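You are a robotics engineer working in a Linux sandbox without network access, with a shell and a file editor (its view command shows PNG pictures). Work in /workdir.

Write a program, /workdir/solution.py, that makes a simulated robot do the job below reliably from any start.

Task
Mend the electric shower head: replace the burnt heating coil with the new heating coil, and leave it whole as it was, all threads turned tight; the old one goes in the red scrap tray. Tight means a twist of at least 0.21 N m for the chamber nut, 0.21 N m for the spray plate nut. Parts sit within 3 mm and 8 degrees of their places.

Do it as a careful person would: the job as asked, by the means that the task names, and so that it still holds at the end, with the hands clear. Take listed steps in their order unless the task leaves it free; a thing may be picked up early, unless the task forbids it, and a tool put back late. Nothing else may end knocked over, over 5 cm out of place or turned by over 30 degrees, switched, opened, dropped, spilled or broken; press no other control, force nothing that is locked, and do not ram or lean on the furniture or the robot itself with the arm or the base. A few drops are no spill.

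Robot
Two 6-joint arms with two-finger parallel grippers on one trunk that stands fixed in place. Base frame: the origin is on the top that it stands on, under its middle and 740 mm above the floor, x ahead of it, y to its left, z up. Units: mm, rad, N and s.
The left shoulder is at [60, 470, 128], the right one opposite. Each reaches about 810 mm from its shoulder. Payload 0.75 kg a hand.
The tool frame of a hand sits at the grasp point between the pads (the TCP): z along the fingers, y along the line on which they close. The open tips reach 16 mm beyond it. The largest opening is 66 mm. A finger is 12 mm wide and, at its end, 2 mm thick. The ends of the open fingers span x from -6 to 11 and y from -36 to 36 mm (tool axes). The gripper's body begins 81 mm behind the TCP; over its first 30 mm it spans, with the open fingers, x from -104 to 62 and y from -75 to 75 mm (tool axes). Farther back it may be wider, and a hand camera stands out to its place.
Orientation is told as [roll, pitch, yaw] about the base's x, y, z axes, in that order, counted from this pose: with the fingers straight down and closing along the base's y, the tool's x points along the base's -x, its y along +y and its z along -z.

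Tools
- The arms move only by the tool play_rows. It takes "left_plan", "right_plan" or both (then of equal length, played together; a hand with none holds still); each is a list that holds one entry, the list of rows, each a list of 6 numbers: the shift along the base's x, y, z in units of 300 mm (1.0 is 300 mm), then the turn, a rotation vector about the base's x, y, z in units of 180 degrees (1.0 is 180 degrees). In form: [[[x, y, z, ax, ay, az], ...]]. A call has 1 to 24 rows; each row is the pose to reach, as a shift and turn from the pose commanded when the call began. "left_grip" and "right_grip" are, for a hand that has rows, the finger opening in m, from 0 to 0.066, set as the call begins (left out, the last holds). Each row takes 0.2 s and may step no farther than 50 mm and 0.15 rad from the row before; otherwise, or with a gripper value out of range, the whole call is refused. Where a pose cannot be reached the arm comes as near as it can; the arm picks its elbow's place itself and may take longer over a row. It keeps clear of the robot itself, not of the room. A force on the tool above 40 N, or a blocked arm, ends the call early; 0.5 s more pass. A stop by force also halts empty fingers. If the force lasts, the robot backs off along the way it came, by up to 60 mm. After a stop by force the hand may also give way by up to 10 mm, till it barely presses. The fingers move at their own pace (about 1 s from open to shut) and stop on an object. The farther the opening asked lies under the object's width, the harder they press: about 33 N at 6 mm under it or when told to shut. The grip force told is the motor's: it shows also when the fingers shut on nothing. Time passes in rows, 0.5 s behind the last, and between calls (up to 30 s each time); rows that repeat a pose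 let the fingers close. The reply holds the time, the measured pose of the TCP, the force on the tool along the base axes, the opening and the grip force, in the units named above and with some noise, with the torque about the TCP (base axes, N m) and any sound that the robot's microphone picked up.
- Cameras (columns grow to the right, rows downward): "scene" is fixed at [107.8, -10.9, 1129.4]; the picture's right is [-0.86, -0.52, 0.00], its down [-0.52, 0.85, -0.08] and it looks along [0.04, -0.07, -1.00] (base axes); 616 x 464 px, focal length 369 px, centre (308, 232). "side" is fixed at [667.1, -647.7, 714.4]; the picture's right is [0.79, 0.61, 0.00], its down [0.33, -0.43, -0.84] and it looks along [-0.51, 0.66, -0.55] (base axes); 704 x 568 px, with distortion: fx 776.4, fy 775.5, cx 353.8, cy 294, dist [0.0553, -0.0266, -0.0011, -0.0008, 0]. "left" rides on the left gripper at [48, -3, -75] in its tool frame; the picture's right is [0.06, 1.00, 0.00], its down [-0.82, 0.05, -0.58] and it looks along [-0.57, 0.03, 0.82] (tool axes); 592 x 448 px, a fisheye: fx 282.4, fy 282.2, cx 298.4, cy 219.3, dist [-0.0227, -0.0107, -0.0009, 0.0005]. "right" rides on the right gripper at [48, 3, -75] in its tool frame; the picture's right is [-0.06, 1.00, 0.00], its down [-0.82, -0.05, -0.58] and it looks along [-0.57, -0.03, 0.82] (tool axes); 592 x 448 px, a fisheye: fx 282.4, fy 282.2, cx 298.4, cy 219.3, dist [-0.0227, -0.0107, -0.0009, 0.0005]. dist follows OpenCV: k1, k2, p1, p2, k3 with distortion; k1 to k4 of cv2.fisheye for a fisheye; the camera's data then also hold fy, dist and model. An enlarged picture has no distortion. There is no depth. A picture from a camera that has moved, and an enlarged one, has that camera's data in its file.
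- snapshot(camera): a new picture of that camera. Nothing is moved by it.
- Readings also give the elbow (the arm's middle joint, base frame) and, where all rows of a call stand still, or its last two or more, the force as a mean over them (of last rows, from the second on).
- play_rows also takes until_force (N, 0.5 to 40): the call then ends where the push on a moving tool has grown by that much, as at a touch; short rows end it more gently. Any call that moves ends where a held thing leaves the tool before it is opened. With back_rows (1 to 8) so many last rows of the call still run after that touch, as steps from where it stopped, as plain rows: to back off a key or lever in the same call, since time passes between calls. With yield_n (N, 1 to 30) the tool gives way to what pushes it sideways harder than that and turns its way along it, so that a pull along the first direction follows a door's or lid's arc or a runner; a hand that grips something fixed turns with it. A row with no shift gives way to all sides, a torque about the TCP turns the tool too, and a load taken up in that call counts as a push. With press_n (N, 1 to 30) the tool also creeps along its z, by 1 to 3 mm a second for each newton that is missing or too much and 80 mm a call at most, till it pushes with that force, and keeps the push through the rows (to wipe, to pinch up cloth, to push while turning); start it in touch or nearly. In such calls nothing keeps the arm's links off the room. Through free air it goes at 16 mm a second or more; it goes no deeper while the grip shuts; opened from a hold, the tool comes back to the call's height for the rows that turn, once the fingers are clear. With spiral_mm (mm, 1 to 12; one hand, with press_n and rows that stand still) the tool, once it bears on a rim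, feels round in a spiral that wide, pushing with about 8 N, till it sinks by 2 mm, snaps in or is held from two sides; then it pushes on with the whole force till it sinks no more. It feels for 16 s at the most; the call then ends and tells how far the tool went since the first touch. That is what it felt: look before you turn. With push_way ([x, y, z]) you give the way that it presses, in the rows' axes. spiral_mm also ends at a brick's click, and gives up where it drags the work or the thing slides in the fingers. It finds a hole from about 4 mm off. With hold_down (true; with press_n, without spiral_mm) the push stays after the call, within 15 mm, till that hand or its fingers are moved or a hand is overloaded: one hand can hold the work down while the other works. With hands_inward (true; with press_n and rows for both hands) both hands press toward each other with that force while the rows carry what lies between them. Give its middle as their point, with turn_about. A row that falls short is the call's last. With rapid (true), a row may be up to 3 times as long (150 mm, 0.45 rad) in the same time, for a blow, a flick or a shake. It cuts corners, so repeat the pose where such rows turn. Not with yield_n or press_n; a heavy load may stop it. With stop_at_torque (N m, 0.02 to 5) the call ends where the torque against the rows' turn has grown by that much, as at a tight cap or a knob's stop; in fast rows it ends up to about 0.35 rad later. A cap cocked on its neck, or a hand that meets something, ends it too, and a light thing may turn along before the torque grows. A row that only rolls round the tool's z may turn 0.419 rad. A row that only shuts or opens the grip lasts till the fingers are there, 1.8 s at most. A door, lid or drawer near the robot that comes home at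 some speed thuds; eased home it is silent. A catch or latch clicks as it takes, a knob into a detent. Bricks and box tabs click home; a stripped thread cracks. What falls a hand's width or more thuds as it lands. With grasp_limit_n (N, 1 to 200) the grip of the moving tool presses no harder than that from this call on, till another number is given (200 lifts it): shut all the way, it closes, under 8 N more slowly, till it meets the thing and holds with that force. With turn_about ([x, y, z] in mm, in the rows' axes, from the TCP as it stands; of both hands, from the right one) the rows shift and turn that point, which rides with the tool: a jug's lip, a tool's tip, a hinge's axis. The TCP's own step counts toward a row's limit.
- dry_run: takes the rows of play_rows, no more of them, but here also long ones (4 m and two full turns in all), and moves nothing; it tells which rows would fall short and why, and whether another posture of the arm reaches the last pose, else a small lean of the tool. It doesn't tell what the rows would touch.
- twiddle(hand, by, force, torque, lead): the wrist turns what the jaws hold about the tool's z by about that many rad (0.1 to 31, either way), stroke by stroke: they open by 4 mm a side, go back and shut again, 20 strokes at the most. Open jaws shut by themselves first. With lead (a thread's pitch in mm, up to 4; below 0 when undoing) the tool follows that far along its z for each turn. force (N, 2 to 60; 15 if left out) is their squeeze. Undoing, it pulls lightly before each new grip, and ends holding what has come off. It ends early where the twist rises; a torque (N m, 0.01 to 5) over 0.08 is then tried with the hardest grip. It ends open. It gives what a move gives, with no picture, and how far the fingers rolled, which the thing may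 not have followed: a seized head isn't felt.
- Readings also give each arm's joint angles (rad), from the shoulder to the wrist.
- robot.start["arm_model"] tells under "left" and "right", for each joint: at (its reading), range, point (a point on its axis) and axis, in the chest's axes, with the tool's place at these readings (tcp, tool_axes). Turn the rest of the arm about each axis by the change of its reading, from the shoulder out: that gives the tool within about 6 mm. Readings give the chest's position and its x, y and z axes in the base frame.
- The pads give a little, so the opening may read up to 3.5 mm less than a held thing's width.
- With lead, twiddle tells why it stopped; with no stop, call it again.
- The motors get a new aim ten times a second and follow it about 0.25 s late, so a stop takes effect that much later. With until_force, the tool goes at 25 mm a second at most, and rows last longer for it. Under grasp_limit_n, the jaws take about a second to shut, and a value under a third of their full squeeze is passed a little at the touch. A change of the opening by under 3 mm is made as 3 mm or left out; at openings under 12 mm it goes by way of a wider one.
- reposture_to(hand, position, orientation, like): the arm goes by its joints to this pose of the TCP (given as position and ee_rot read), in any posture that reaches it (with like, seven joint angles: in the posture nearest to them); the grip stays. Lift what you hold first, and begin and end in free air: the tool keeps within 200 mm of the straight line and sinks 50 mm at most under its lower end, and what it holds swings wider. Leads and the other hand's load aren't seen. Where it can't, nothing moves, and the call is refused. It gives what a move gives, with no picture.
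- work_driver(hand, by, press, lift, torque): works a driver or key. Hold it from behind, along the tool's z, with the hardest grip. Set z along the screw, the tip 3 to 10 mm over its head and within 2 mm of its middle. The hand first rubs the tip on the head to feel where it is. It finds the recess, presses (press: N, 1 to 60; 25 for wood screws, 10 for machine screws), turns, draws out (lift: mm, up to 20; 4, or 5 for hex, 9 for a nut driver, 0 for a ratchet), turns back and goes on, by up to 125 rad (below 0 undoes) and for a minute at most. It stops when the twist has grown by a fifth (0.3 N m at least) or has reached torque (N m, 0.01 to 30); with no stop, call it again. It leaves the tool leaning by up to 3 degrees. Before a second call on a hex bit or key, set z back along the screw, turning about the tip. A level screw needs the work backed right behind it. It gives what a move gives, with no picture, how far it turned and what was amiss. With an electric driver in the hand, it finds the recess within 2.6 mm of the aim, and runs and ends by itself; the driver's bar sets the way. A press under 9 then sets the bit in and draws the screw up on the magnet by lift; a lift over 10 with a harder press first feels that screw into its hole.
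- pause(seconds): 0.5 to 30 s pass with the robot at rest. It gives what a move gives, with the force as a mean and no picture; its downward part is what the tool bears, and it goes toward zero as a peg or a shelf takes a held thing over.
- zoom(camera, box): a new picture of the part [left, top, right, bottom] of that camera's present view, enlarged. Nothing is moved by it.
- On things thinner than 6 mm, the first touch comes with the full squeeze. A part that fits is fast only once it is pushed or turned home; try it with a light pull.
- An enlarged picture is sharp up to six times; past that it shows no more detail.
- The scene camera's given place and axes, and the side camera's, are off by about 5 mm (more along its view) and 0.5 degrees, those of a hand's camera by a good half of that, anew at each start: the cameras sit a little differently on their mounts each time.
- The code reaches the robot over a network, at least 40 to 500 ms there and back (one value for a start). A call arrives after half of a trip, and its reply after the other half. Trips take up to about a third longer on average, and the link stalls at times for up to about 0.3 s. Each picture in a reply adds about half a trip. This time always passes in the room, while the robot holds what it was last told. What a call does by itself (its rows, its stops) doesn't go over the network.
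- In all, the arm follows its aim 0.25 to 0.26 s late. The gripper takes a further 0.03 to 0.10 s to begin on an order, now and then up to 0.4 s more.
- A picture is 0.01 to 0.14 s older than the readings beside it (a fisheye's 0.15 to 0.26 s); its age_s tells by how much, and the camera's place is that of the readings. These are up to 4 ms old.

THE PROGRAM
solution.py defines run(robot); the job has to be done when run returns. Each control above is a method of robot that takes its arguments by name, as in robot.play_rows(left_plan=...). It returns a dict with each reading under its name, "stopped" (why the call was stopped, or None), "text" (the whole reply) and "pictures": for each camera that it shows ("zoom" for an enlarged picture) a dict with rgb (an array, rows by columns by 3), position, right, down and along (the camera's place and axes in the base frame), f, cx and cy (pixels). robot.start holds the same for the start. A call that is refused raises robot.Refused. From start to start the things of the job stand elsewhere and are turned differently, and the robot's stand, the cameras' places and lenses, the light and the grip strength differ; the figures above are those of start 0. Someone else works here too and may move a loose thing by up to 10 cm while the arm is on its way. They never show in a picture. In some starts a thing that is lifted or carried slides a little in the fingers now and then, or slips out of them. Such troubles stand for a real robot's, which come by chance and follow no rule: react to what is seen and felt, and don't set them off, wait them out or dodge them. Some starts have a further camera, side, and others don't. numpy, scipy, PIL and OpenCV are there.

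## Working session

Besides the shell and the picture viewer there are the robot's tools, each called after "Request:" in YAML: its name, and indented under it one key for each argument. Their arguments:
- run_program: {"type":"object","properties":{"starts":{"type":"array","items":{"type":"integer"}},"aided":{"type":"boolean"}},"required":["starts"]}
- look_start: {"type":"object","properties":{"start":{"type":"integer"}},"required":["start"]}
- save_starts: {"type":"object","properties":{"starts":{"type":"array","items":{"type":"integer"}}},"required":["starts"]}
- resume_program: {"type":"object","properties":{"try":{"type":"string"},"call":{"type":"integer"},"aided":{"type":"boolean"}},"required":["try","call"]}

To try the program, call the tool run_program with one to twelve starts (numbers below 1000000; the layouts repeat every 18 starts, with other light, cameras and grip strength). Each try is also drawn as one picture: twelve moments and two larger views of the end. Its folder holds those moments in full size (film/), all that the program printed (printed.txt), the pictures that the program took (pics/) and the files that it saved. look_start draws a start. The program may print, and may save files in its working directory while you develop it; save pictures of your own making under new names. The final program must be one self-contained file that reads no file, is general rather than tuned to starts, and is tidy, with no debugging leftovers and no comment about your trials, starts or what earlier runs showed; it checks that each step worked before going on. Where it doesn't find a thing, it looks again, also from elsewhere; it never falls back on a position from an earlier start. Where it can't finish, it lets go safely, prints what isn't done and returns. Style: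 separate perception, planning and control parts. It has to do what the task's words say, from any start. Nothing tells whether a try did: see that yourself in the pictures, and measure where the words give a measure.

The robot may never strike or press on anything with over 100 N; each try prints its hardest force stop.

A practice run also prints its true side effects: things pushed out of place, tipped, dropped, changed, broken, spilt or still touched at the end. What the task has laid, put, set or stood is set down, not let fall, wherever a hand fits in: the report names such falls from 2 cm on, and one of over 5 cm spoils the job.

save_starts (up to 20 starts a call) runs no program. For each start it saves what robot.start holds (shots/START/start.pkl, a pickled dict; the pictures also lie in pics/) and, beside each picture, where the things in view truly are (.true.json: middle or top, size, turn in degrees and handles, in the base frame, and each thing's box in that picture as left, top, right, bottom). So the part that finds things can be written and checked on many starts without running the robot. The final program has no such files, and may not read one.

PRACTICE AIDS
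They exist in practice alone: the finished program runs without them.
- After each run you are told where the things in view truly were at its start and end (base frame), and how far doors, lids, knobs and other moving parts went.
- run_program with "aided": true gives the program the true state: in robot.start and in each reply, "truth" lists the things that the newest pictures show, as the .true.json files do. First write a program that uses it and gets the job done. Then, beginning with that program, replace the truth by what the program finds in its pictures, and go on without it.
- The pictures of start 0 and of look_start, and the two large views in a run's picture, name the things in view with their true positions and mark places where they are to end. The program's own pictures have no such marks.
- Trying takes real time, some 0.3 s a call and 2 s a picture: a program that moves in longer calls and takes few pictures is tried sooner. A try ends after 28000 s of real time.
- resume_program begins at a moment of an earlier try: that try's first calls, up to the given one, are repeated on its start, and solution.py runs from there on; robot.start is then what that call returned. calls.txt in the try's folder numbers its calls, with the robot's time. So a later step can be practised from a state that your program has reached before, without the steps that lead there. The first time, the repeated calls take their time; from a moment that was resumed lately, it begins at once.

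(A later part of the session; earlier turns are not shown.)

```bash
cd /workdir && cat src/20_perception.py
```

```text
# =============================================================================
# Perception
# =============================================================================

# Hue range (degrees), least saturation, and range of brightness
COLOURS = {"red": (-20, 9, 0.45, 40, 255), "orange": (10, 62, 0.22, 70, 255), "brass": (20, 65, 0.3, 25, 255),
           "blue": (180, 240, 0.2, 30, 255), "brown": (-15, 45, 0.12, 8, 190), "black": (0, 360, 0.0, 0, 125)}
FIT_UNITS = np.array([1, 1, 1, 0.01, 0.01, 0.01])


def colour_mask(view, colour):
    first, last, saturation, dark, bright = COLOURS[colour]
    hsv = cv2.cvtColor(cv2.GaussianBlur(view.rgb, (3, 3), 0).astype(np.float32) / 255, cv2.COLOR_RGB2HSV)
    return (((hsv[..., 0] - first) % 360 <= last - first) & (hsv[..., 1] >= saturation)
            & (hsv[..., 2] * 255 >= dark) & (hsv[..., 2] * 255 <= bright + 0.5)).astype(np.float32)


def log_image(view, blur):
    """The picture with equal steps for equal contrasts, blurred by so many pixels."""
    return np.log(cv2.GaussianBlur(view.rgb.astype(np.float32), (0, 0), max(blur, 0.5)) + 15)


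def square(half, step):
    """A level table of points round the origin."""
    steps = np.arange(-int(half / step), int(half / step) + 1) * step
    return np.stack([*np.meshgrid(steps, steps), np.zeros((len(steps),) * 2)], -1)


def mean_over(image, patch):
    """The mean of an image over a patch that is laid on each of its cells."""
    return cv2.filter2D(image, -1, (patch / patch.sum()).astype(np.float32), borderType=cv2.BORDER_CONSTANT)


def circle_votes(view, points, step, radius):
    """For each of a table of points, how much of a circle about it runs along edges: up to 1."""
    flat = view.sample(log_image(view, 0.6 * step * view.scale_at(points.mean((0, 1)))), points)
    dy, dx = np.gradient(flat, axis=(0, 1))
    edge = ((dx + 1j * dy) ** 2).sum(-1) / ((dx ** 2 + dy ** 2).sum(-1) + 0.004)
    around = square(radius + 2 * step, step)
    ring = np.maximum(1.2 - np.abs(radii(around) - radius) / step, 0)
    kernel = ring / ring.sum() * np.exp(-2j * np.arctan2(around[..., 1], around[..., 0]))
    return signal.fftconvolve(edge, kernel, "same").real


# --- parts with holes

def find_dark_dots(view, width):
    """Centres of dark dots, about so many pixels wide, on a light ground."""
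    grey = cv2.cvtColor(view.rgb, cv2.COLOR_RGB2GRAY)
    size = int(max(7, 2 * width)) | 1
    ground = cv2.morphologyEx(grey, cv2.MORPH_CLOSE, np.ones((size, size), np.uint8))
    depth = 1 - grey / np.maximum(ground, 1.0)
    least = 0.14 if width < 5 else 0.45
    count, labels, stats, _ = cv2.connectedComponentsWithStats(((depth > least) & (ground > 45)).astype(np.uint8))
    kept = [i for i in range(1, count) if max(stats[i, 2:4]) < size and stats[i, 4] > 0.15 * width ** 2]
    if not kept:
        return np.empty((0, 2))
    weights = np.clip(depth - least + 0.1, 0, 0.5 if width < 5 else 0.2)
    return np.array(ndimage.center_of_mass(weights, ndimage.grey_dilation(labels, 3), kept))[:, ::-1]


def match_holes(view, holes, guess, reach):
    """A pattern of holes near a guessed pose: its part's pose, and the holes matched (points, pixels); or None."""
    model, rings, level = holes.points, np.array(holes.rings), -holes.under_top
    enough = max(5, len(model) // 3)
    dots = find_dark_dots(view, holes.width * view.scale_at(guess.apply([0, 0, level])))
    dots = dots[radii(view.on_plane(view.rays(dots), guess, level)) < reach + 1.2 * rings[-1]]
    if len(dots) < enough:
        return None
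    rays = view.rays(dots)

    def flat(pose):
        return view.on_plane(rays, pose, level)

    def ring_error(points, scale=1.0):
        return radii(points) / scale - rings[np.abs(radii(points)[..., None] / scale - rings).argmin(-1)]

    centres = square(reach, 1.5).reshape(-1, 3)
    offsets = flat(guess)[None] - centres[:, None]
    score, scale = max((((1 / (1 + ring_error(offsets, scale) ** 2)).sum(1), scale)
                        for scale in np.arange(0.88, 1.13, 0.03)), key=lambda vote: vote[0].max())
    centre = guess.apply(centres[score.argmax()] + level * UP)
    pose = Pose(view.pose.p + (centre - view.pose.p) / scale - level * guess.axis, guess.R)
    for softness in (1.0, 0.3):
        pose = pose.varied(least_squares(lambda x: np.r_[ring_error(flat(pose.varied(x))), 3 * x[3:]], np.zeros(6),
                                         loss="cauchy", f_scale=softness, x_scale=FIT_UNITS, max_nfev=25).x)
    tree, points = cKDTree(model), flat(pose)
    spin = min(np.radians(np.arange(-45, 45, 0.5)),
               key=lambda angle: np.minimum(tree.query(points @ turn(UP * angle))[0], 3).sum())
    pose = Pose(pose.p, pose.R @ turn(UP * spin))
    for tolerance in (1.2 + 0.15 * holes.width, 0.7):
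        miss, index = tree.query(flat(pose))
        good = miss < tolerance
        if good.sum() < enough:
            return None
        points, pixels = model[index[good]], dots[good]
        pose = pose.varied(least_squares(lambda x: (view.project(pose.varied(x).apply(points)) - pixels).ravel(),
                                         np.zeros(6), loss="soft_l1", f_scale=0.3, x_scale=FIT_UNITS, max_nfev=25).x)
    return pose, points, pixels


# --- parts with round edges

def edge_points(view, image, pose, radius, z, window):
    """The rays to the strongest edges within a window on each side of a circle."""
    outward = circle(1, 0, int(np.clip(5 * radius, 24, 120)))
    offsets = np.linspace(-window, window, 25)
    points = pose.apply(outward[:, None] * (radius + offsets)[:, None] + UP * z)
    slope = np.linalg.norm(np.gradient(view.sample(image, points), offsets, axis=1), axis=2)
    peaks = (slope[:, 1:-1] >= slope[:, 2:]) & (slope[:, 1:-1] > slope[:, :-2])
    strength = peaks * slope[:, 1:-1]
    best = (strength * np.exp(-(offsets[1:-1] / window) ** 2)).argmax(1)
    rows = np.arange(len(best))
    found = (strength[rows, best] > 0.1) & view.shows(view.project(points[:, 12]), 4)
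    return view.rays(view.project(points[rows, best + 1][found])), len(best)


def fit_edges(view, edges, guess, spread):
    """Lay circles on a picture's edges; gives the pose and the share of the first circle that was found."""
    image, change = log_image(view, 0.2 * view.scale_at(guess.p)), np.zeros(5)
    for window in (2.0, 1.2, 0.7):
        found = [edge_points(view, image, guess.varied(change), radius, z, window) for radius, z in edges]

        def misses(x):
            return [radii(view.on_plane(rays, guess.varied(x), z)) - radius
                    for (rays, _), (radius, z) in zip(found, edges)]

        def cost(x):
            miss = np.concatenate(misses(x)) / (0.25 * window)
            return np.r_[np.sign(miss) * np.sqrt(np.log1p(miss ** 2)), x / spread]

        change = least_squares(cost, change, x_scale=FIT_UNITS[:5], max_nfev=15).x
    return guess.varied(change), float((np.abs(misses(change)[0]) < 0.3 + 0.004 * edges[0][0]).sum() / found[0][1])


def match_edges(view, part, guess, reach, rise, tilt):
    """A part's round top near a guessed pose, or None."""
    radius = part.edges[0][0]
    step = max(0.035 * radius, 0.7 / view.scale_at(guess.p))
    grid, face = square(reach + radius + 4 * step, step), radii(square(radius, step))
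    paint = colour_mask(view, part.colour) if part.colour else np.ones(view.size[::-1], np.float32)
    candidates = []
    for lift in np.linspace(-rise, rise, 2 * int(rise / 4) + 1) * (rise >= 4):
        points = guess.apply(grid + UP * lift)
        votes = circle_votes(view, points, step, radius) * (radii(grid) <= reach)
        votes *= mean_over(view.sample(paint, points), (face > 0.5 * radius) & (face < 0.9 * radius))
        candidates.append((votes.max(), Pose(points.reshape(-1, 3)[votes.argmax()], guess.R)))
    votes, pose = max(candidates, key=lambda candidate: candidate[0])
    if votes < 0.15:
        return None
    pose, share = fit_edges(view, part.edges, pose, np.array([3, 3, 3, tilt, tilt]))
    view.share, view.votes = share, votes
    return pose if share > 0.45 else None


def find_part(view, part, guess, reach, rise=0.0, tilt=0.005):
    """A part's pose, sought so far beside and above or below a guess, and about so much tilted from it; or None."""
    if not view.shows(view.project(guess.p), -reach * view.scale_at(guess.p)):
        return None
    if part.holes is None:
        return match_edges(view, part, guess, reach, rise, tilt)
    found = match_holes(view, part.holes, guess, reach)
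    return found and found[0]


def find_tip(view, guess):
    """The tip of the upright stud within a few mm of a guess at its height, or None."""
    step, grid, level = 0.1, square(11, 0.1), Pose(guess)
    near = square(5, step)
    outline = view.on_plane(view.rays(view.project(STUD_END + guess)), level)[:, :2]
    inside = np.zeros(near.shape[:2], np.uint8)
    cv2.fillConvexPoly(inside, cv2.convexHull(np.round(outline / step + len(near) // 2).astype(np.int32)), 1)
    outside = ndimage.distance_transform_edt(inside == 0) * step
    brass = view.sample(colour_mask(view, "brass"), grid + guess)
    score = (mean_over(brass, inside * (radii(near) < 4))
             - mean_over(brass, (outside > 0) & (outside < 1.2) & (radii(near) < 4))) * (radii(grid) < 5)
    return guess + grid.reshape(-1, 3)[score.argmax()] if score.max() > 0.7 else None


# --- wide views

def peaks(score, points, apart, least):
    """The points at a score's local maxima, best first."""
    rows, columns = np.nonzero((score == ndimage.maximum_filter(score, apart)) & (score > least))
    order = np.argsort(-score[rows, columns])
    return list(points[rows[order], columns[order]])


def find_heads(view, middle, half):
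    """Places where a white disc bears a black nut, likeliest first."""
    step = 3.0
    grid, around = square(half, step) + middle, radii(square(50, step))
    light = log_image(view, 0.5).min(-1)
    face = view.sample(light, grid + UP * (PLATE.top - PLATE.holes.under_top))
    nut = view.sample(light, grid + UP * PLATE_NUT.top)
    band = (around > 30) & (around < 47)
    white = mean_over(face, band)
    mottle = np.sqrt(np.maximum(mean_over(face ** 2, band) - white ** 2, 0))
    contrast = np.minimum(white - mean_over(nut, (around > 3) & (around < 12)), 1.0) - 2 * mottle
    rim = circle_votes(view, grid + UP * (PLATE.top - PLATE.holes.under_top), step, 53)
    return [at_height(p, 0) for p in peaks(np.minimum(contrast, 2 * rim), grid, 15, 0.2)[:3]]


def find_pipe(views, stud):
    """The bearing of the pipe from the stud, or None."""
    bearings = np.radians(np.arange(360.0))
    along = np.stack([np.cos(bearings), np.sin(bearings), 0 * bearings], -1)[:, None]
    across, lengths = np.cross(UP, along), np.linspace(72, PIPE_END - 4, 12)[:, None]
    score = 0
    for view in views:
        light = log_image(view, 0.5).min(-1)

        def strip(offset):
            return view.sample(light, at_height(stud, PIPE_HEIGHT) + lengths * along + offset * across)

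        middle = np.min([strip(offset) for offset in (-7, 0, 7)], 0)
        flanks = [strip(side * (PIPE_RADIUS + 5)) for side in (-1, 1)]
        score = score + np.clip(middle - np.max(flanks, 0), 0, 0.4).mean(1) * (np.min(flanks, (0, 2)) > 3.5)
    score = ndimage.gaussian_filter1d(score, 2.0, mode="wrap") / len(views)
    view.score = np.sort(score)[[-1, -25]]
    return wrap(bearings[score.argmax()]) if score.max() > 0.04 else None


def find_patches(view, colour, z, middle, half, step=2.0):
    """Patches of a colour as they would lie at height z: their smallest rectangles, and the area in that colour."""
    grid = square(half, step) + at_height(middle, z)
    mask = (view.sample(colour_mask(view, colour), grid) > 0.5).astype(np.uint8)
    count, labels = cv2.connectedComponents(cv2.morphologyEx(mask, cv2.MORPH_CLOSE, np.ones((5, 5), np.uint8)))
    patches = []
    for label in range(1, count):
        points = grid[(labels == label) & (mask > 0)][:, :2].astype(np.float32)
        if len(points) * step ** 2 > 200:
            centre, sides, angle = cv2.minAreaRect(points)
            patches.append((at_height(centre, z), np.array(sides), np.radians(angle), len(points) * step ** 2))
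    return patches


def find_tray(view, middle, half):
    """The tray's middle, with x along its longer side; or None."""
    for centre, sides, angle, area in find_patches(view, "red", TRAY_HEIGHT, middle, half):
        if 85 < sides.min() < 125 and 110 < sides.max() < 160 and area > 0.6 * sides.prod():
            return Pose(at_height(centre, 0), turn(UP * (angle + np.pi / 2 * sides.argmax())))
    return None


def find_places(view, part, middle, half):
    """Middles of the patches on the grey table that have a part's colour and size, nearest first."""
    coloured = (np.ptp(log_image(view, 1.0), axis=-1) > 0.5).astype(np.float32)
    places = [centre for centre, sides, _, area in find_patches(view, part.colour, part.height / 2, middle, half)
              if 1.3 * part.radius < sides.min() and sides.max() < 2.4 * part.radius + part.height
              and area > 0.3 * sides.prod() and view.sample(coloured, circle(60)[None] + centre).mean() < 0.4]
    return sorted(places, key=lambda place: radii(place - middle))


def fit_coil(views, middle):
    """The new coil's pose, standing or not, from its outline in views from two sides; or None."""
    directions = circle(1, 0, 24)[:, :2].T
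    outlines = []
    for view in views:
        size = int(3 * view.scale_at(middle)) | 1
        mask = cv2.morphologyEx(colour_mask(view, "orange").astype(np.uint8), cv2.MORPH_OPEN, np.ones((3, 3)))
        count, labels, stats, centres = cv2.connectedComponentsWithStats(cv2.dilate(mask, np.ones((size, size))))
        near = np.linalg.norm(centres - view.project(middle), axis=1) < 32 * view.scale_at(middle)
        pixels = np.argwhere((near & (stats[:, 4] > 8 * size ** 2))[labels] & (mask > 0))[:, ::-1]
        if len(pixels) == 0:
            return None
        outlines.append((pixels @ directions).max(0))

    def misfit(x, start):
        points = start.varied(x).apply(COIL_FLANGES + UP * NEW_COIL.height / 2)
        return np.concatenate([((view.project(points) @ directions).max(0) - outline) / view.scale_at(middle)
                               for view, outline in zip(views, outlines)])

    fits = []
    for axis in (UP, *circle(1, 0, 4), -UP + [0.1, 0, 0]):
        start = Pose(middle, turn_onto(UP, axis))
        fit = least_squares(misfit, np.zeros(6), args=(start,), loss="soft_l1", f_scale=0.5, x_scale=FIT_UNITS,
                            max_nfev=30)
        fits.append((float(np.abs(fit.fun).mean()), start.varied(fit.x)))
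    miss, pose = min(fits, key=lambda fit: fit[0])
    views[0].fits = sorted(round(f[0], 2) for f in fits)
    return Pose(pose.p + pose.axis * NEW_COIL.height / 2, turn_onto(UP, pose.axis)) if miss < 0.8 else None


def bare_table(view, points, step):
    """Which of a table of points are seen to lie on the wide, plain grey table top."""
    image = log_image(view, 0.8)
    flat = view.sample(image, points)
    grey = flat.mean(-1)
    lines = np.abs(cv2.Laplacian(image.mean(-1), -1, ksize=3))
    plain = ((np.hypot(*np.gradient(grey, step)) < 0.02) & (view.sample(cv2.dilate(lines, None), points) < 0.15)
             & (np.ptp(flat, axis=-1) < 0.3) & (grey > 4.0) & view.shows(view.project(points)))
    labels, count = ndimage.label(ndimage.binary_opening(plain, iterations=2))
    areas = np.bincount(labels.ravel()) * step ** 2
    areas[0] = 0
    shades = np.array(ndimage.median(grey, labels, np.arange(count + 1)))
    return ((areas > 20000) & (np.abs(shades - shades[areas.argmax()]) < 0.2))[labels]
```

```bash
cd /workdir && cat old/src_024/20_holes.py; cat src/50_arm.py
```

```text
# =============================================================================
# Perception: the spray plate's holes, and the arms' calibration on them
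# =============================================================================

PLATE_TOP = 105.0
HOLE_RINGS = np.array([27.05, 35.33, 43.65])
HOLES = np.array([radius * heading(2 * np.pi * k / count)
                  for radius, count in zip(HOLE_RINGS, (20, 28, 36)) for k in range(count)])


def find_dark_dots(view, size):
    """Centres of dark dots, under size pixels wide, on a light ground."""
    grey = cv2.cvtColor(view.rgb, cv2.COLOR_RGB2GRAY)
    size = int(size) | 1
    ground = cv2.morphologyEx(grey, cv2.MORPH_CLOSE, cv2.getStructuringElement(cv2.MORPH_ELLIPSE, (size, size)))
    depth = 1 - grey / np.maximum(ground, 1.0)
    count, labels, stats, _ = cv2.connectedComponentsWithStats(((depth > 0.14) & (ground > 90)).astype(np.uint8))
    kept = [i for i in range(1, count) if max(stats[i, 2:4]) < size]
    if not kept:
        return np.empty((0, 2))
    weights = np.maximum(depth - 0.05, 0)
    return np.array(ndimage.center_of_mass(weights, ndimage.grey_dilation(labels, 3), kept))[:, ::-1]


def find_plate_holes(view, guess, reach):
    """The plate's face near a guessed pose: its pose, and the holes matched (model points, pixels); or None."""
    dots = find_dark_dots(view, max(7, 4.5 * view.scale_at(guess.p)))
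    rays = view.rays(dots)

    def on_face(face):
        along = np.dot(face.p - view.pose.p, face.axis) / (rays @ face.axis)
        return face.inverse().apply(view.pose.p + rays * along[:, None])[:, :2]

    def ring_error(radii):
        return radii - HOLE_RINGS[np.abs(radii[..., None] - HOLE_RINGS).argmin(-1)]

    def varied(face, x):
        return Pose(face.p + x[:3], turn(x[3:]) @ face.R)

    near = np.linalg.norm(on_face(guess), axis=1) < reach + 50
    dots, rays = dots[near], rays[near]
    if len(dots) < 30:
        return None
    steps = np.arange(-reach, reach + 1, 1.5)
    centres = np.stack(np.meshgrid(steps, steps), -1).reshape(-1, 2)
    radii = np.linalg.norm(on_face(guess)[None] - centres[:, None], axis=2)
    votes = [(np.exp(-ring_error(radii / scale) ** 2 / 2).sum(1), scale) for scale in np.arange(0.88, 1.13, 0.03)]
    score, scale = max(votes, key=lambda vote: vote[0].max())
    centre = guess.apply(np.r_[centres[score.argmax()], 0])
    face = Pose(view.pose.p + (centre - view.pose.p) / scale, guess.R)
    units = [1, 1, 1, 0.01, 0.01, 0.01]
    for softness in (1.0, 0.3):
        fit = least_squares(lambda x: np.r_[ring_error(np.linalg.norm(on_face(varied(face, x)), axis=1)), x[3:]],
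                            np.zeros(6), loss="cauchy", f_scale=softness, x_scale=units, max_nfev=25)
        face = varied(face, fit.x)
    tree, flat = cKDTree(HOLES[:, :2]), on_face(face)
    spin = min(np.radians(np.arange(-45, 45, 0.5)),
               key=lambda a: np.minimum(tree.query(flat @ turn(UP * a)[:2, :2])[0], 2).sum())
    face = Pose(face.p, face.R @ turn(UP * spin))
    for tolerance in (1.5, 0.7):
        miss, index = tree.query(on_face(face))
        good = miss < tolerance
        if good.sum() < 30:
            return None
        points, pixels = HOLES[index[good]], dots[good]
        fit = least_squares(lambda x: (view.project(varied(face, x).apply(points)) - pixels).ravel(),
                            np.zeros(6), loss="soft_l1", f_scale=0.3, x_scale=units, max_nfev=25)
        face = varied(face, fit.x)
    return face, points, pixels


class Calibration:
    """How an arm truly stands: joint offsets, shift of its foot, and its camera's seat on the hand."""

    SPREAD = np.r_[0.03, 0.008, 0.008, 0.05, 0.05, 0.04, [2.5] * 3, [0.006] * 3, [3.0] * 3]

    def __init__(self, kinematics, mount):
        self.kinematics, self.told_mount = kinematics, mount
        self.errors = np.zeros(15)
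        self.sightings = []

    @property
    def mount(self):
        return Pose(self.told_mount.p + self.errors[12:], turn(self.errors[9:12]) @ self.told_mount.R)

    def tool(self, q):
        """The tool's true pose at these readings."""
        return self.kinematics.forward(q + self.errors[:6]).shifted(self.errors[6:9])

    def joints(self, tool, seed):
        """The readings at which the tool truly has this pose, or None."""
        q = self.kinematics.inverse(tool.shifted(-self.errors[6:9]), seed + self.errors[:6])
        return None if q is None else q - self.errors[:6]

    def refit(self, plate, plate_spread):
        """Fit the errors to all sightings of the level plate; gives its pose and the worst view's misfit."""
        yaw = bearing(plate.R[:, 0])

        def face_of(x):
            return Pose(plate.p + np.r_[x[15:17], 0], turn(UP * (yaw + x[17])))

        def misfits(x):
            self.errors = x[:15]
            for q, view, points, pixels in self.sightings:
                local = ((self.tool(q) * self.mount).inverse() * face_of(x)).apply(points)
                yield (view.project_local(local) - pixels).ravel() * norm(local.mean(0)) / view.focal[0]

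        spread = np.r_[self.SPREAD, plate_spread, plate_spread, 0.3]
        fit = least_squares(lambda x: np.concatenate([0.5 * x / spread, *misfits(x)]),
                            np.r_[self.errors, 0, 0, 0], x_scale=spread, max_nfev=15)
        return face_of(fit.x), max(float(np.sqrt(np.mean(m ** 2))) for m in misfits(fit.x))


# =============================================================================
# Control: one arm
# =============================================================================

OPEN = 66.0
LATTICE = np.mgrid[-1:1:13j, -1:1:13j, -1:1:13j].reshape(3, -1).T


class Arm:
    """Moves a hand to true poses, allowing for the calibration and for the joints' friction."""

    # Reading less aim of each joint after it has moved forward, and backward; refined as the arm works.
    SLACK = np.array([[-2, 4, 4, -2, -6, -2], [2, 21, 18, 2, 1, 2]]) / 1000
    SLACK_DRIFT = np.array([18, 25, 20, 10, 12, 12]) / 1000
    FIRST_TRAIL = np.array([0, 4, 11, 0, -10, 0]) / 1000
    STIFFNESS = np.array([43, 175, 175, 10, 37, 9]) * 1e3  # N mm / rad
    REST = 4  # rows that the joints need to creep to their place

    def __init__(self, robot, side):
        start = robot.start
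        self.robot, self.side = robot, side
        self.kinematics = Kinematics(start["arm_model"][side], np.array(start["chest position"]))
        self.shoulder = self.kinematics.points[1]
        self.slack = self.SLACK.copy()
        self._read(start)
        self.aim = self._joints_at(Pose(self.kinematics.forward(self.q - self.FIRST_TRAIL).p, FINGERS_DOWN), self.q)
        self.lens = View(start["pictures"][side])
        self.calibration = Calibration(self.kinematics, self.kinematics.home.inverse() * self.lens.pose)

    def _read(self, reply):
        roll, pitch, yaw = reply[self.side + "_ee_rot"]
        told = Pose(reply[self.side + "_position"],
                    turn([0, 0, yaw]) @ turn([0, pitch, 0]) @ turn([roll, 0, 0]) @ FINGERS_DOWN)
        self.q = self._joints_at(told, self.kinematics.angles(reply[self.side + "_joint angles"]))
        self.width = reply[self.side + "_width"]
        self.twist = float(np.dot(reply[self.side + "_ft_torque"], told.axis))
        self.reply = reply

    def _joints_at(self, told, seed):
        q = self.kinematics.inverse(told, seed)
        return q if q is not None and np.abs(q - seed).max() < 0.08 else seed

    @property
    def pose(self):
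        return self.calibration.tool(self.q)

    def facing(self, point):
        """The yaw at which the hand faces away from its shoulder."""
        return bearing(np.asarray(point)[:2] - self.shoulder[:2])

    def posture(self, goal, wrist):
        """Joint readings for a pose, with the wrist bent down (1) or up (-1); None if out of reach."""
        facing = self.facing(goal.p - 200 * goal.axis)
        q = self.calibration.joints(goal, np.array([facing, -0.2, 2.0, 0, 0.9 * wrist, 0]))
        return q if self.kinematics.allows(q) and abs(q[3]) < 1.5 else None

    # --- pictures

    def look(self, box=None):
        """A picture of the hand's camera, or of a part of it enlarged, with the camera's true pose."""
        if box is None:
            view = View(self.robot.snapshot(camera=self.side)["pictures"][self.side])
        else:
            view = View(self.robot.zoom(camera=self.side, box=box)["pictures"]["zoom"])
        self.q = view.q = self._joints_at(view.pose * self.calibration.told_mount.inverse(), self.q)
        view.tool, view.opening = self.pose, self.width
        view.pose = view.tool * self.calibration.mount
        return view

    def look_at(self, centre, radius):
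        """An enlarged picture of a ball."""
        self.lens.pose = self.pose * self.calibration.mount
        return self.look(self.lens.box_round(centre, radius))

    # --- rows

    def play(self, aims, grip=None, **options):
        """Play joint aims as rows; tells whether all of them ran."""
        for first in range(0, len(aims), 24):
            origin, rows = self.kinematics.forward(self.aim), []
            for aim in aims[first:first + 24]:
                pose = self.kinematics.forward(aim)
                rows.append([*map(float, (pose.p - origin.p) / 300),
                             *map(float, turn_vector(pose.R @ origin.R.T) / np.pi)])
            options[self.side + "_plan"] = [rows]
            if grip is not None:
                options[self.side + "_grip"] = float(np.clip(grip, 0, OPEN)) / 1000
            self._read(self.robot.play_rows(**options))
            self.aim = aim
            if self.reply["stopped"] or "out of reach" in self.reply["text"]:
                self.aim = self.q - self.slack.mean(0)
                return False
        return True

    def reposture(self, q):
        """Go by the joints to these aims; afterwards the command is known exactly."""
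        pose = self.kinematics.forward(q)
        R = pose.R @ FINGERS_DOWN
        angles = [np.arctan2(R[2, 1], R[2, 2]), -np.arcsin(R[2, 0]), np.arctan2(R[1, 0], R[0, 0])]
        self._read(self.robot.reposture_to(hand=self.side, position=[float(v) for v in pose.p],
                                           orientation=[float(v) for v in angles],
                                           like=[float(v) for v in np.insert(q * self.kinematics.signs, 2, 0)]))
        self.aim = np.array(q)

    def _learn_slack(self, ways):
        """Take in how far the joints trail after they were driven forward (1), backward (-1) or not (0)."""
        trail, width = self.q - self.aim, self.SLACK[1] - self.SLACK[0]
        low = np.where(ways == 0, np.clip(self.slack[0], trail - 1.6 * width, trail), trail - width * (ways < 0))
        high = np.where(ways == 0, np.clip(self.slack[1], trail, trail + 1.6 * width), trail + width * (ways > 0))
        self.slack = np.clip([low, high], self.SLACK - self.SLACK_DRIFT, self.SLACK + self.SLACK_DRIFT)

    # --- moves

    def path(self, poses, pace, start=None):
        """Joint readings along straight lines through the poses, pace mm apart; None if out of reach."""
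        q = self.q if start is None else start
        origin, path = self.calibration.tool(q), [q]
        for goal in poses:
            swing = norm(turn_vector(goal.R @ origin.R.T))
            count = int(np.ceil(max(norm(goal.p - origin.p) / pace, swing / min(0.11, pace / 80), 1)))
            for k in range(1, count + 1):
                q = self.calibration.joints(origin.towards(goal, k / count), q)
                if not self.kinematics.allows(q, 0.02 if k == count else -0.04) or np.abs(q - path[-1]).max() > 0.6:
                    return None
                path.append(q)
            origin = goal
        return path

    def follow(self, path, grip=None, rest=False, touching=False, **options):
        """Run along joint readings, each joint's aim leading it by its slack."""
        trail, aims = path[0] - self.aim, []
        for before, after in zip(path, path[1:]):
            trail = np.clip(trail - 6 * (after - before), *self.slack)
            aims.append(after - trail)
        done = self.play(aims + aims[-1:] * (self.REST * rest), grip, **options)
        if done and rest and not touching:
            ways = (trail <= self.slack[0]) * 1 - (trail >= self.slack[1])
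            self._learn_slack(np.where(np.abs(path[-1] - path[max(-4, -len(path))]) > 0.006, ways, 0))
        return done

    def move(self, *poses, pace=25.0, **options):
        """Go along straight lines through the poses; tells whether nothing cut the move short."""
        path = self.path(poses, pace)
        if path is None:
            raise Trouble(f"the {self.side} hand can't reach {poses[-1].p.round()}")
        return self.follow(path, **options)

    def swing(self, q, **options):
        """Go by the joints to these readings."""
        here, there = self.pose, self.calibration.tool(q)
        count = max(norm(there.p - here.p) / 28, norm(turn_vector(there.R @ here.R.T)) / 0.1,
                    np.abs(q - self.q)[:5].max() / 0.11, 1)
        return self.follow(list(np.linspace(self.q, q, int(np.ceil(count)) + 1)), **options)

    def settle(self, goal, across=0.5, height=1.0, tilt=0.025, tries=6, point=np.zeros(3)):
        """Correct the pose until a point of the tool frame is where the goal has it."""
        for attempt in range(tries + 1):
            miss = goal.apply(point) - self.pose.apply(point)
            lean = angle_between(self.pose.axis, goal.axis)
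            if norm(miss[:2]) < across and abs(miss[2]) < height and lean < tilt:
                return True
            if attempt == tries:
                return False
            if norm(miss) > 8 or lean > tilt:
                self.move(goal, pace=8, rest=True)
            else:
                self.nudge(goal, point, across / height)

    def nudge(self, goal, point=np.zeros(3), height_weight=0.5, touching=False, **options):
        """A small, exact step. The aim is only shifted, never turned: the arm takes turns inexactly."""
        pose, jacobian = self.kinematics.jacobian(self.q + self.calibration.errors[:6])
        levers = jacobian[:3] + np.cross(jacobian[3:].T, pose.R @ point).T
        per_shift = np.linalg.inv(jacobian)[:, :3]
        miss = goal.apply(point) - self.pose.apply(point)
        lean = turn_vector(turn_onto(pose.axis, goal.axis))
        across_tool = np.eye(3) - np.outer(pose.axis, pose.axis)

        def steps_of(shifts):
            aims = self.aim + shifts @ per_shift.T
            return np.clip(self.q, aims + self.slack[0], aims + self.slack[1]) - self.q

        shift = miss
        for spread in (9.0, 3.0, 1.0, 0.3):
            shifts = shift + spread * LATTICE
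            steps = steps_of(shifts)
            cost = ((((steps @ levers.T - miss) * [1, 1, height_weight]) ** 2).sum(1)
                    + (((steps @ jacobian[3:].T @ across_tool - lean) * 20) ** 2).sum(1) + 1e-3 * (shifts ** 2).sum(1))
            shift = shifts[cost.argmin()]
        aim = self._joints_at(self.kinematics.forward(self.aim).shifted(shift), self.aim + per_shift @ shift)
        before = self.q
        done = self.play([aim] * (1 + self.REST), **options)
        if done and not touching:
            moved = self.q - before
            self._learn_slack(np.where(np.abs(moved) > 0.002, np.sign(moved), 0))
        return done

    def roll(self, to, step=0.4, hold=0, **options):
        """Turn the last joint alone to an aim."""
        count = max(1, int(np.ceil(abs(to - self.aim[5]) / step)))
        angles = [*np.linspace(self.aim[5], to, count + 1)[1:], *[to] * hold]
        return self.play([np.r_[self.aim[:5], angle] for angle in angles], **options)

    def bear_down(self, force, start=None):
        """Press straight down (pull up, if negative) with about this force on what the hand holds or touches."""
        q = self.q if start is None else start
        aim = q - self.slack.mean(0) - self.kinematics.jacobian(q)[1][2] * force / self.STIFFNESS
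        aim[[0, 3, 5]] = self.aim[[0, 3, 5]]
        count = 2 + int(norm(self.kinematics.forward(aim).p - self.kinematics.forward(self.aim).p) / 10)
        return self.play([*np.linspace(self.aim, aim, count + 1)[1:], aim])

    def grip(self, opening, force=None):
        """Set the fingers' opening with the hand at rest."""
        options = {} if force is None else {"grasp_limit_n": float(force)}
        self.play([self.aim], opening, **options)
        for _ in range(4):
            before = self.width
            if abs(before - opening) < 1.5:
                break
            self.play([self.aim] * 2)
            if abs(self.width - before) < 0.3:
                break
        return self.width
```

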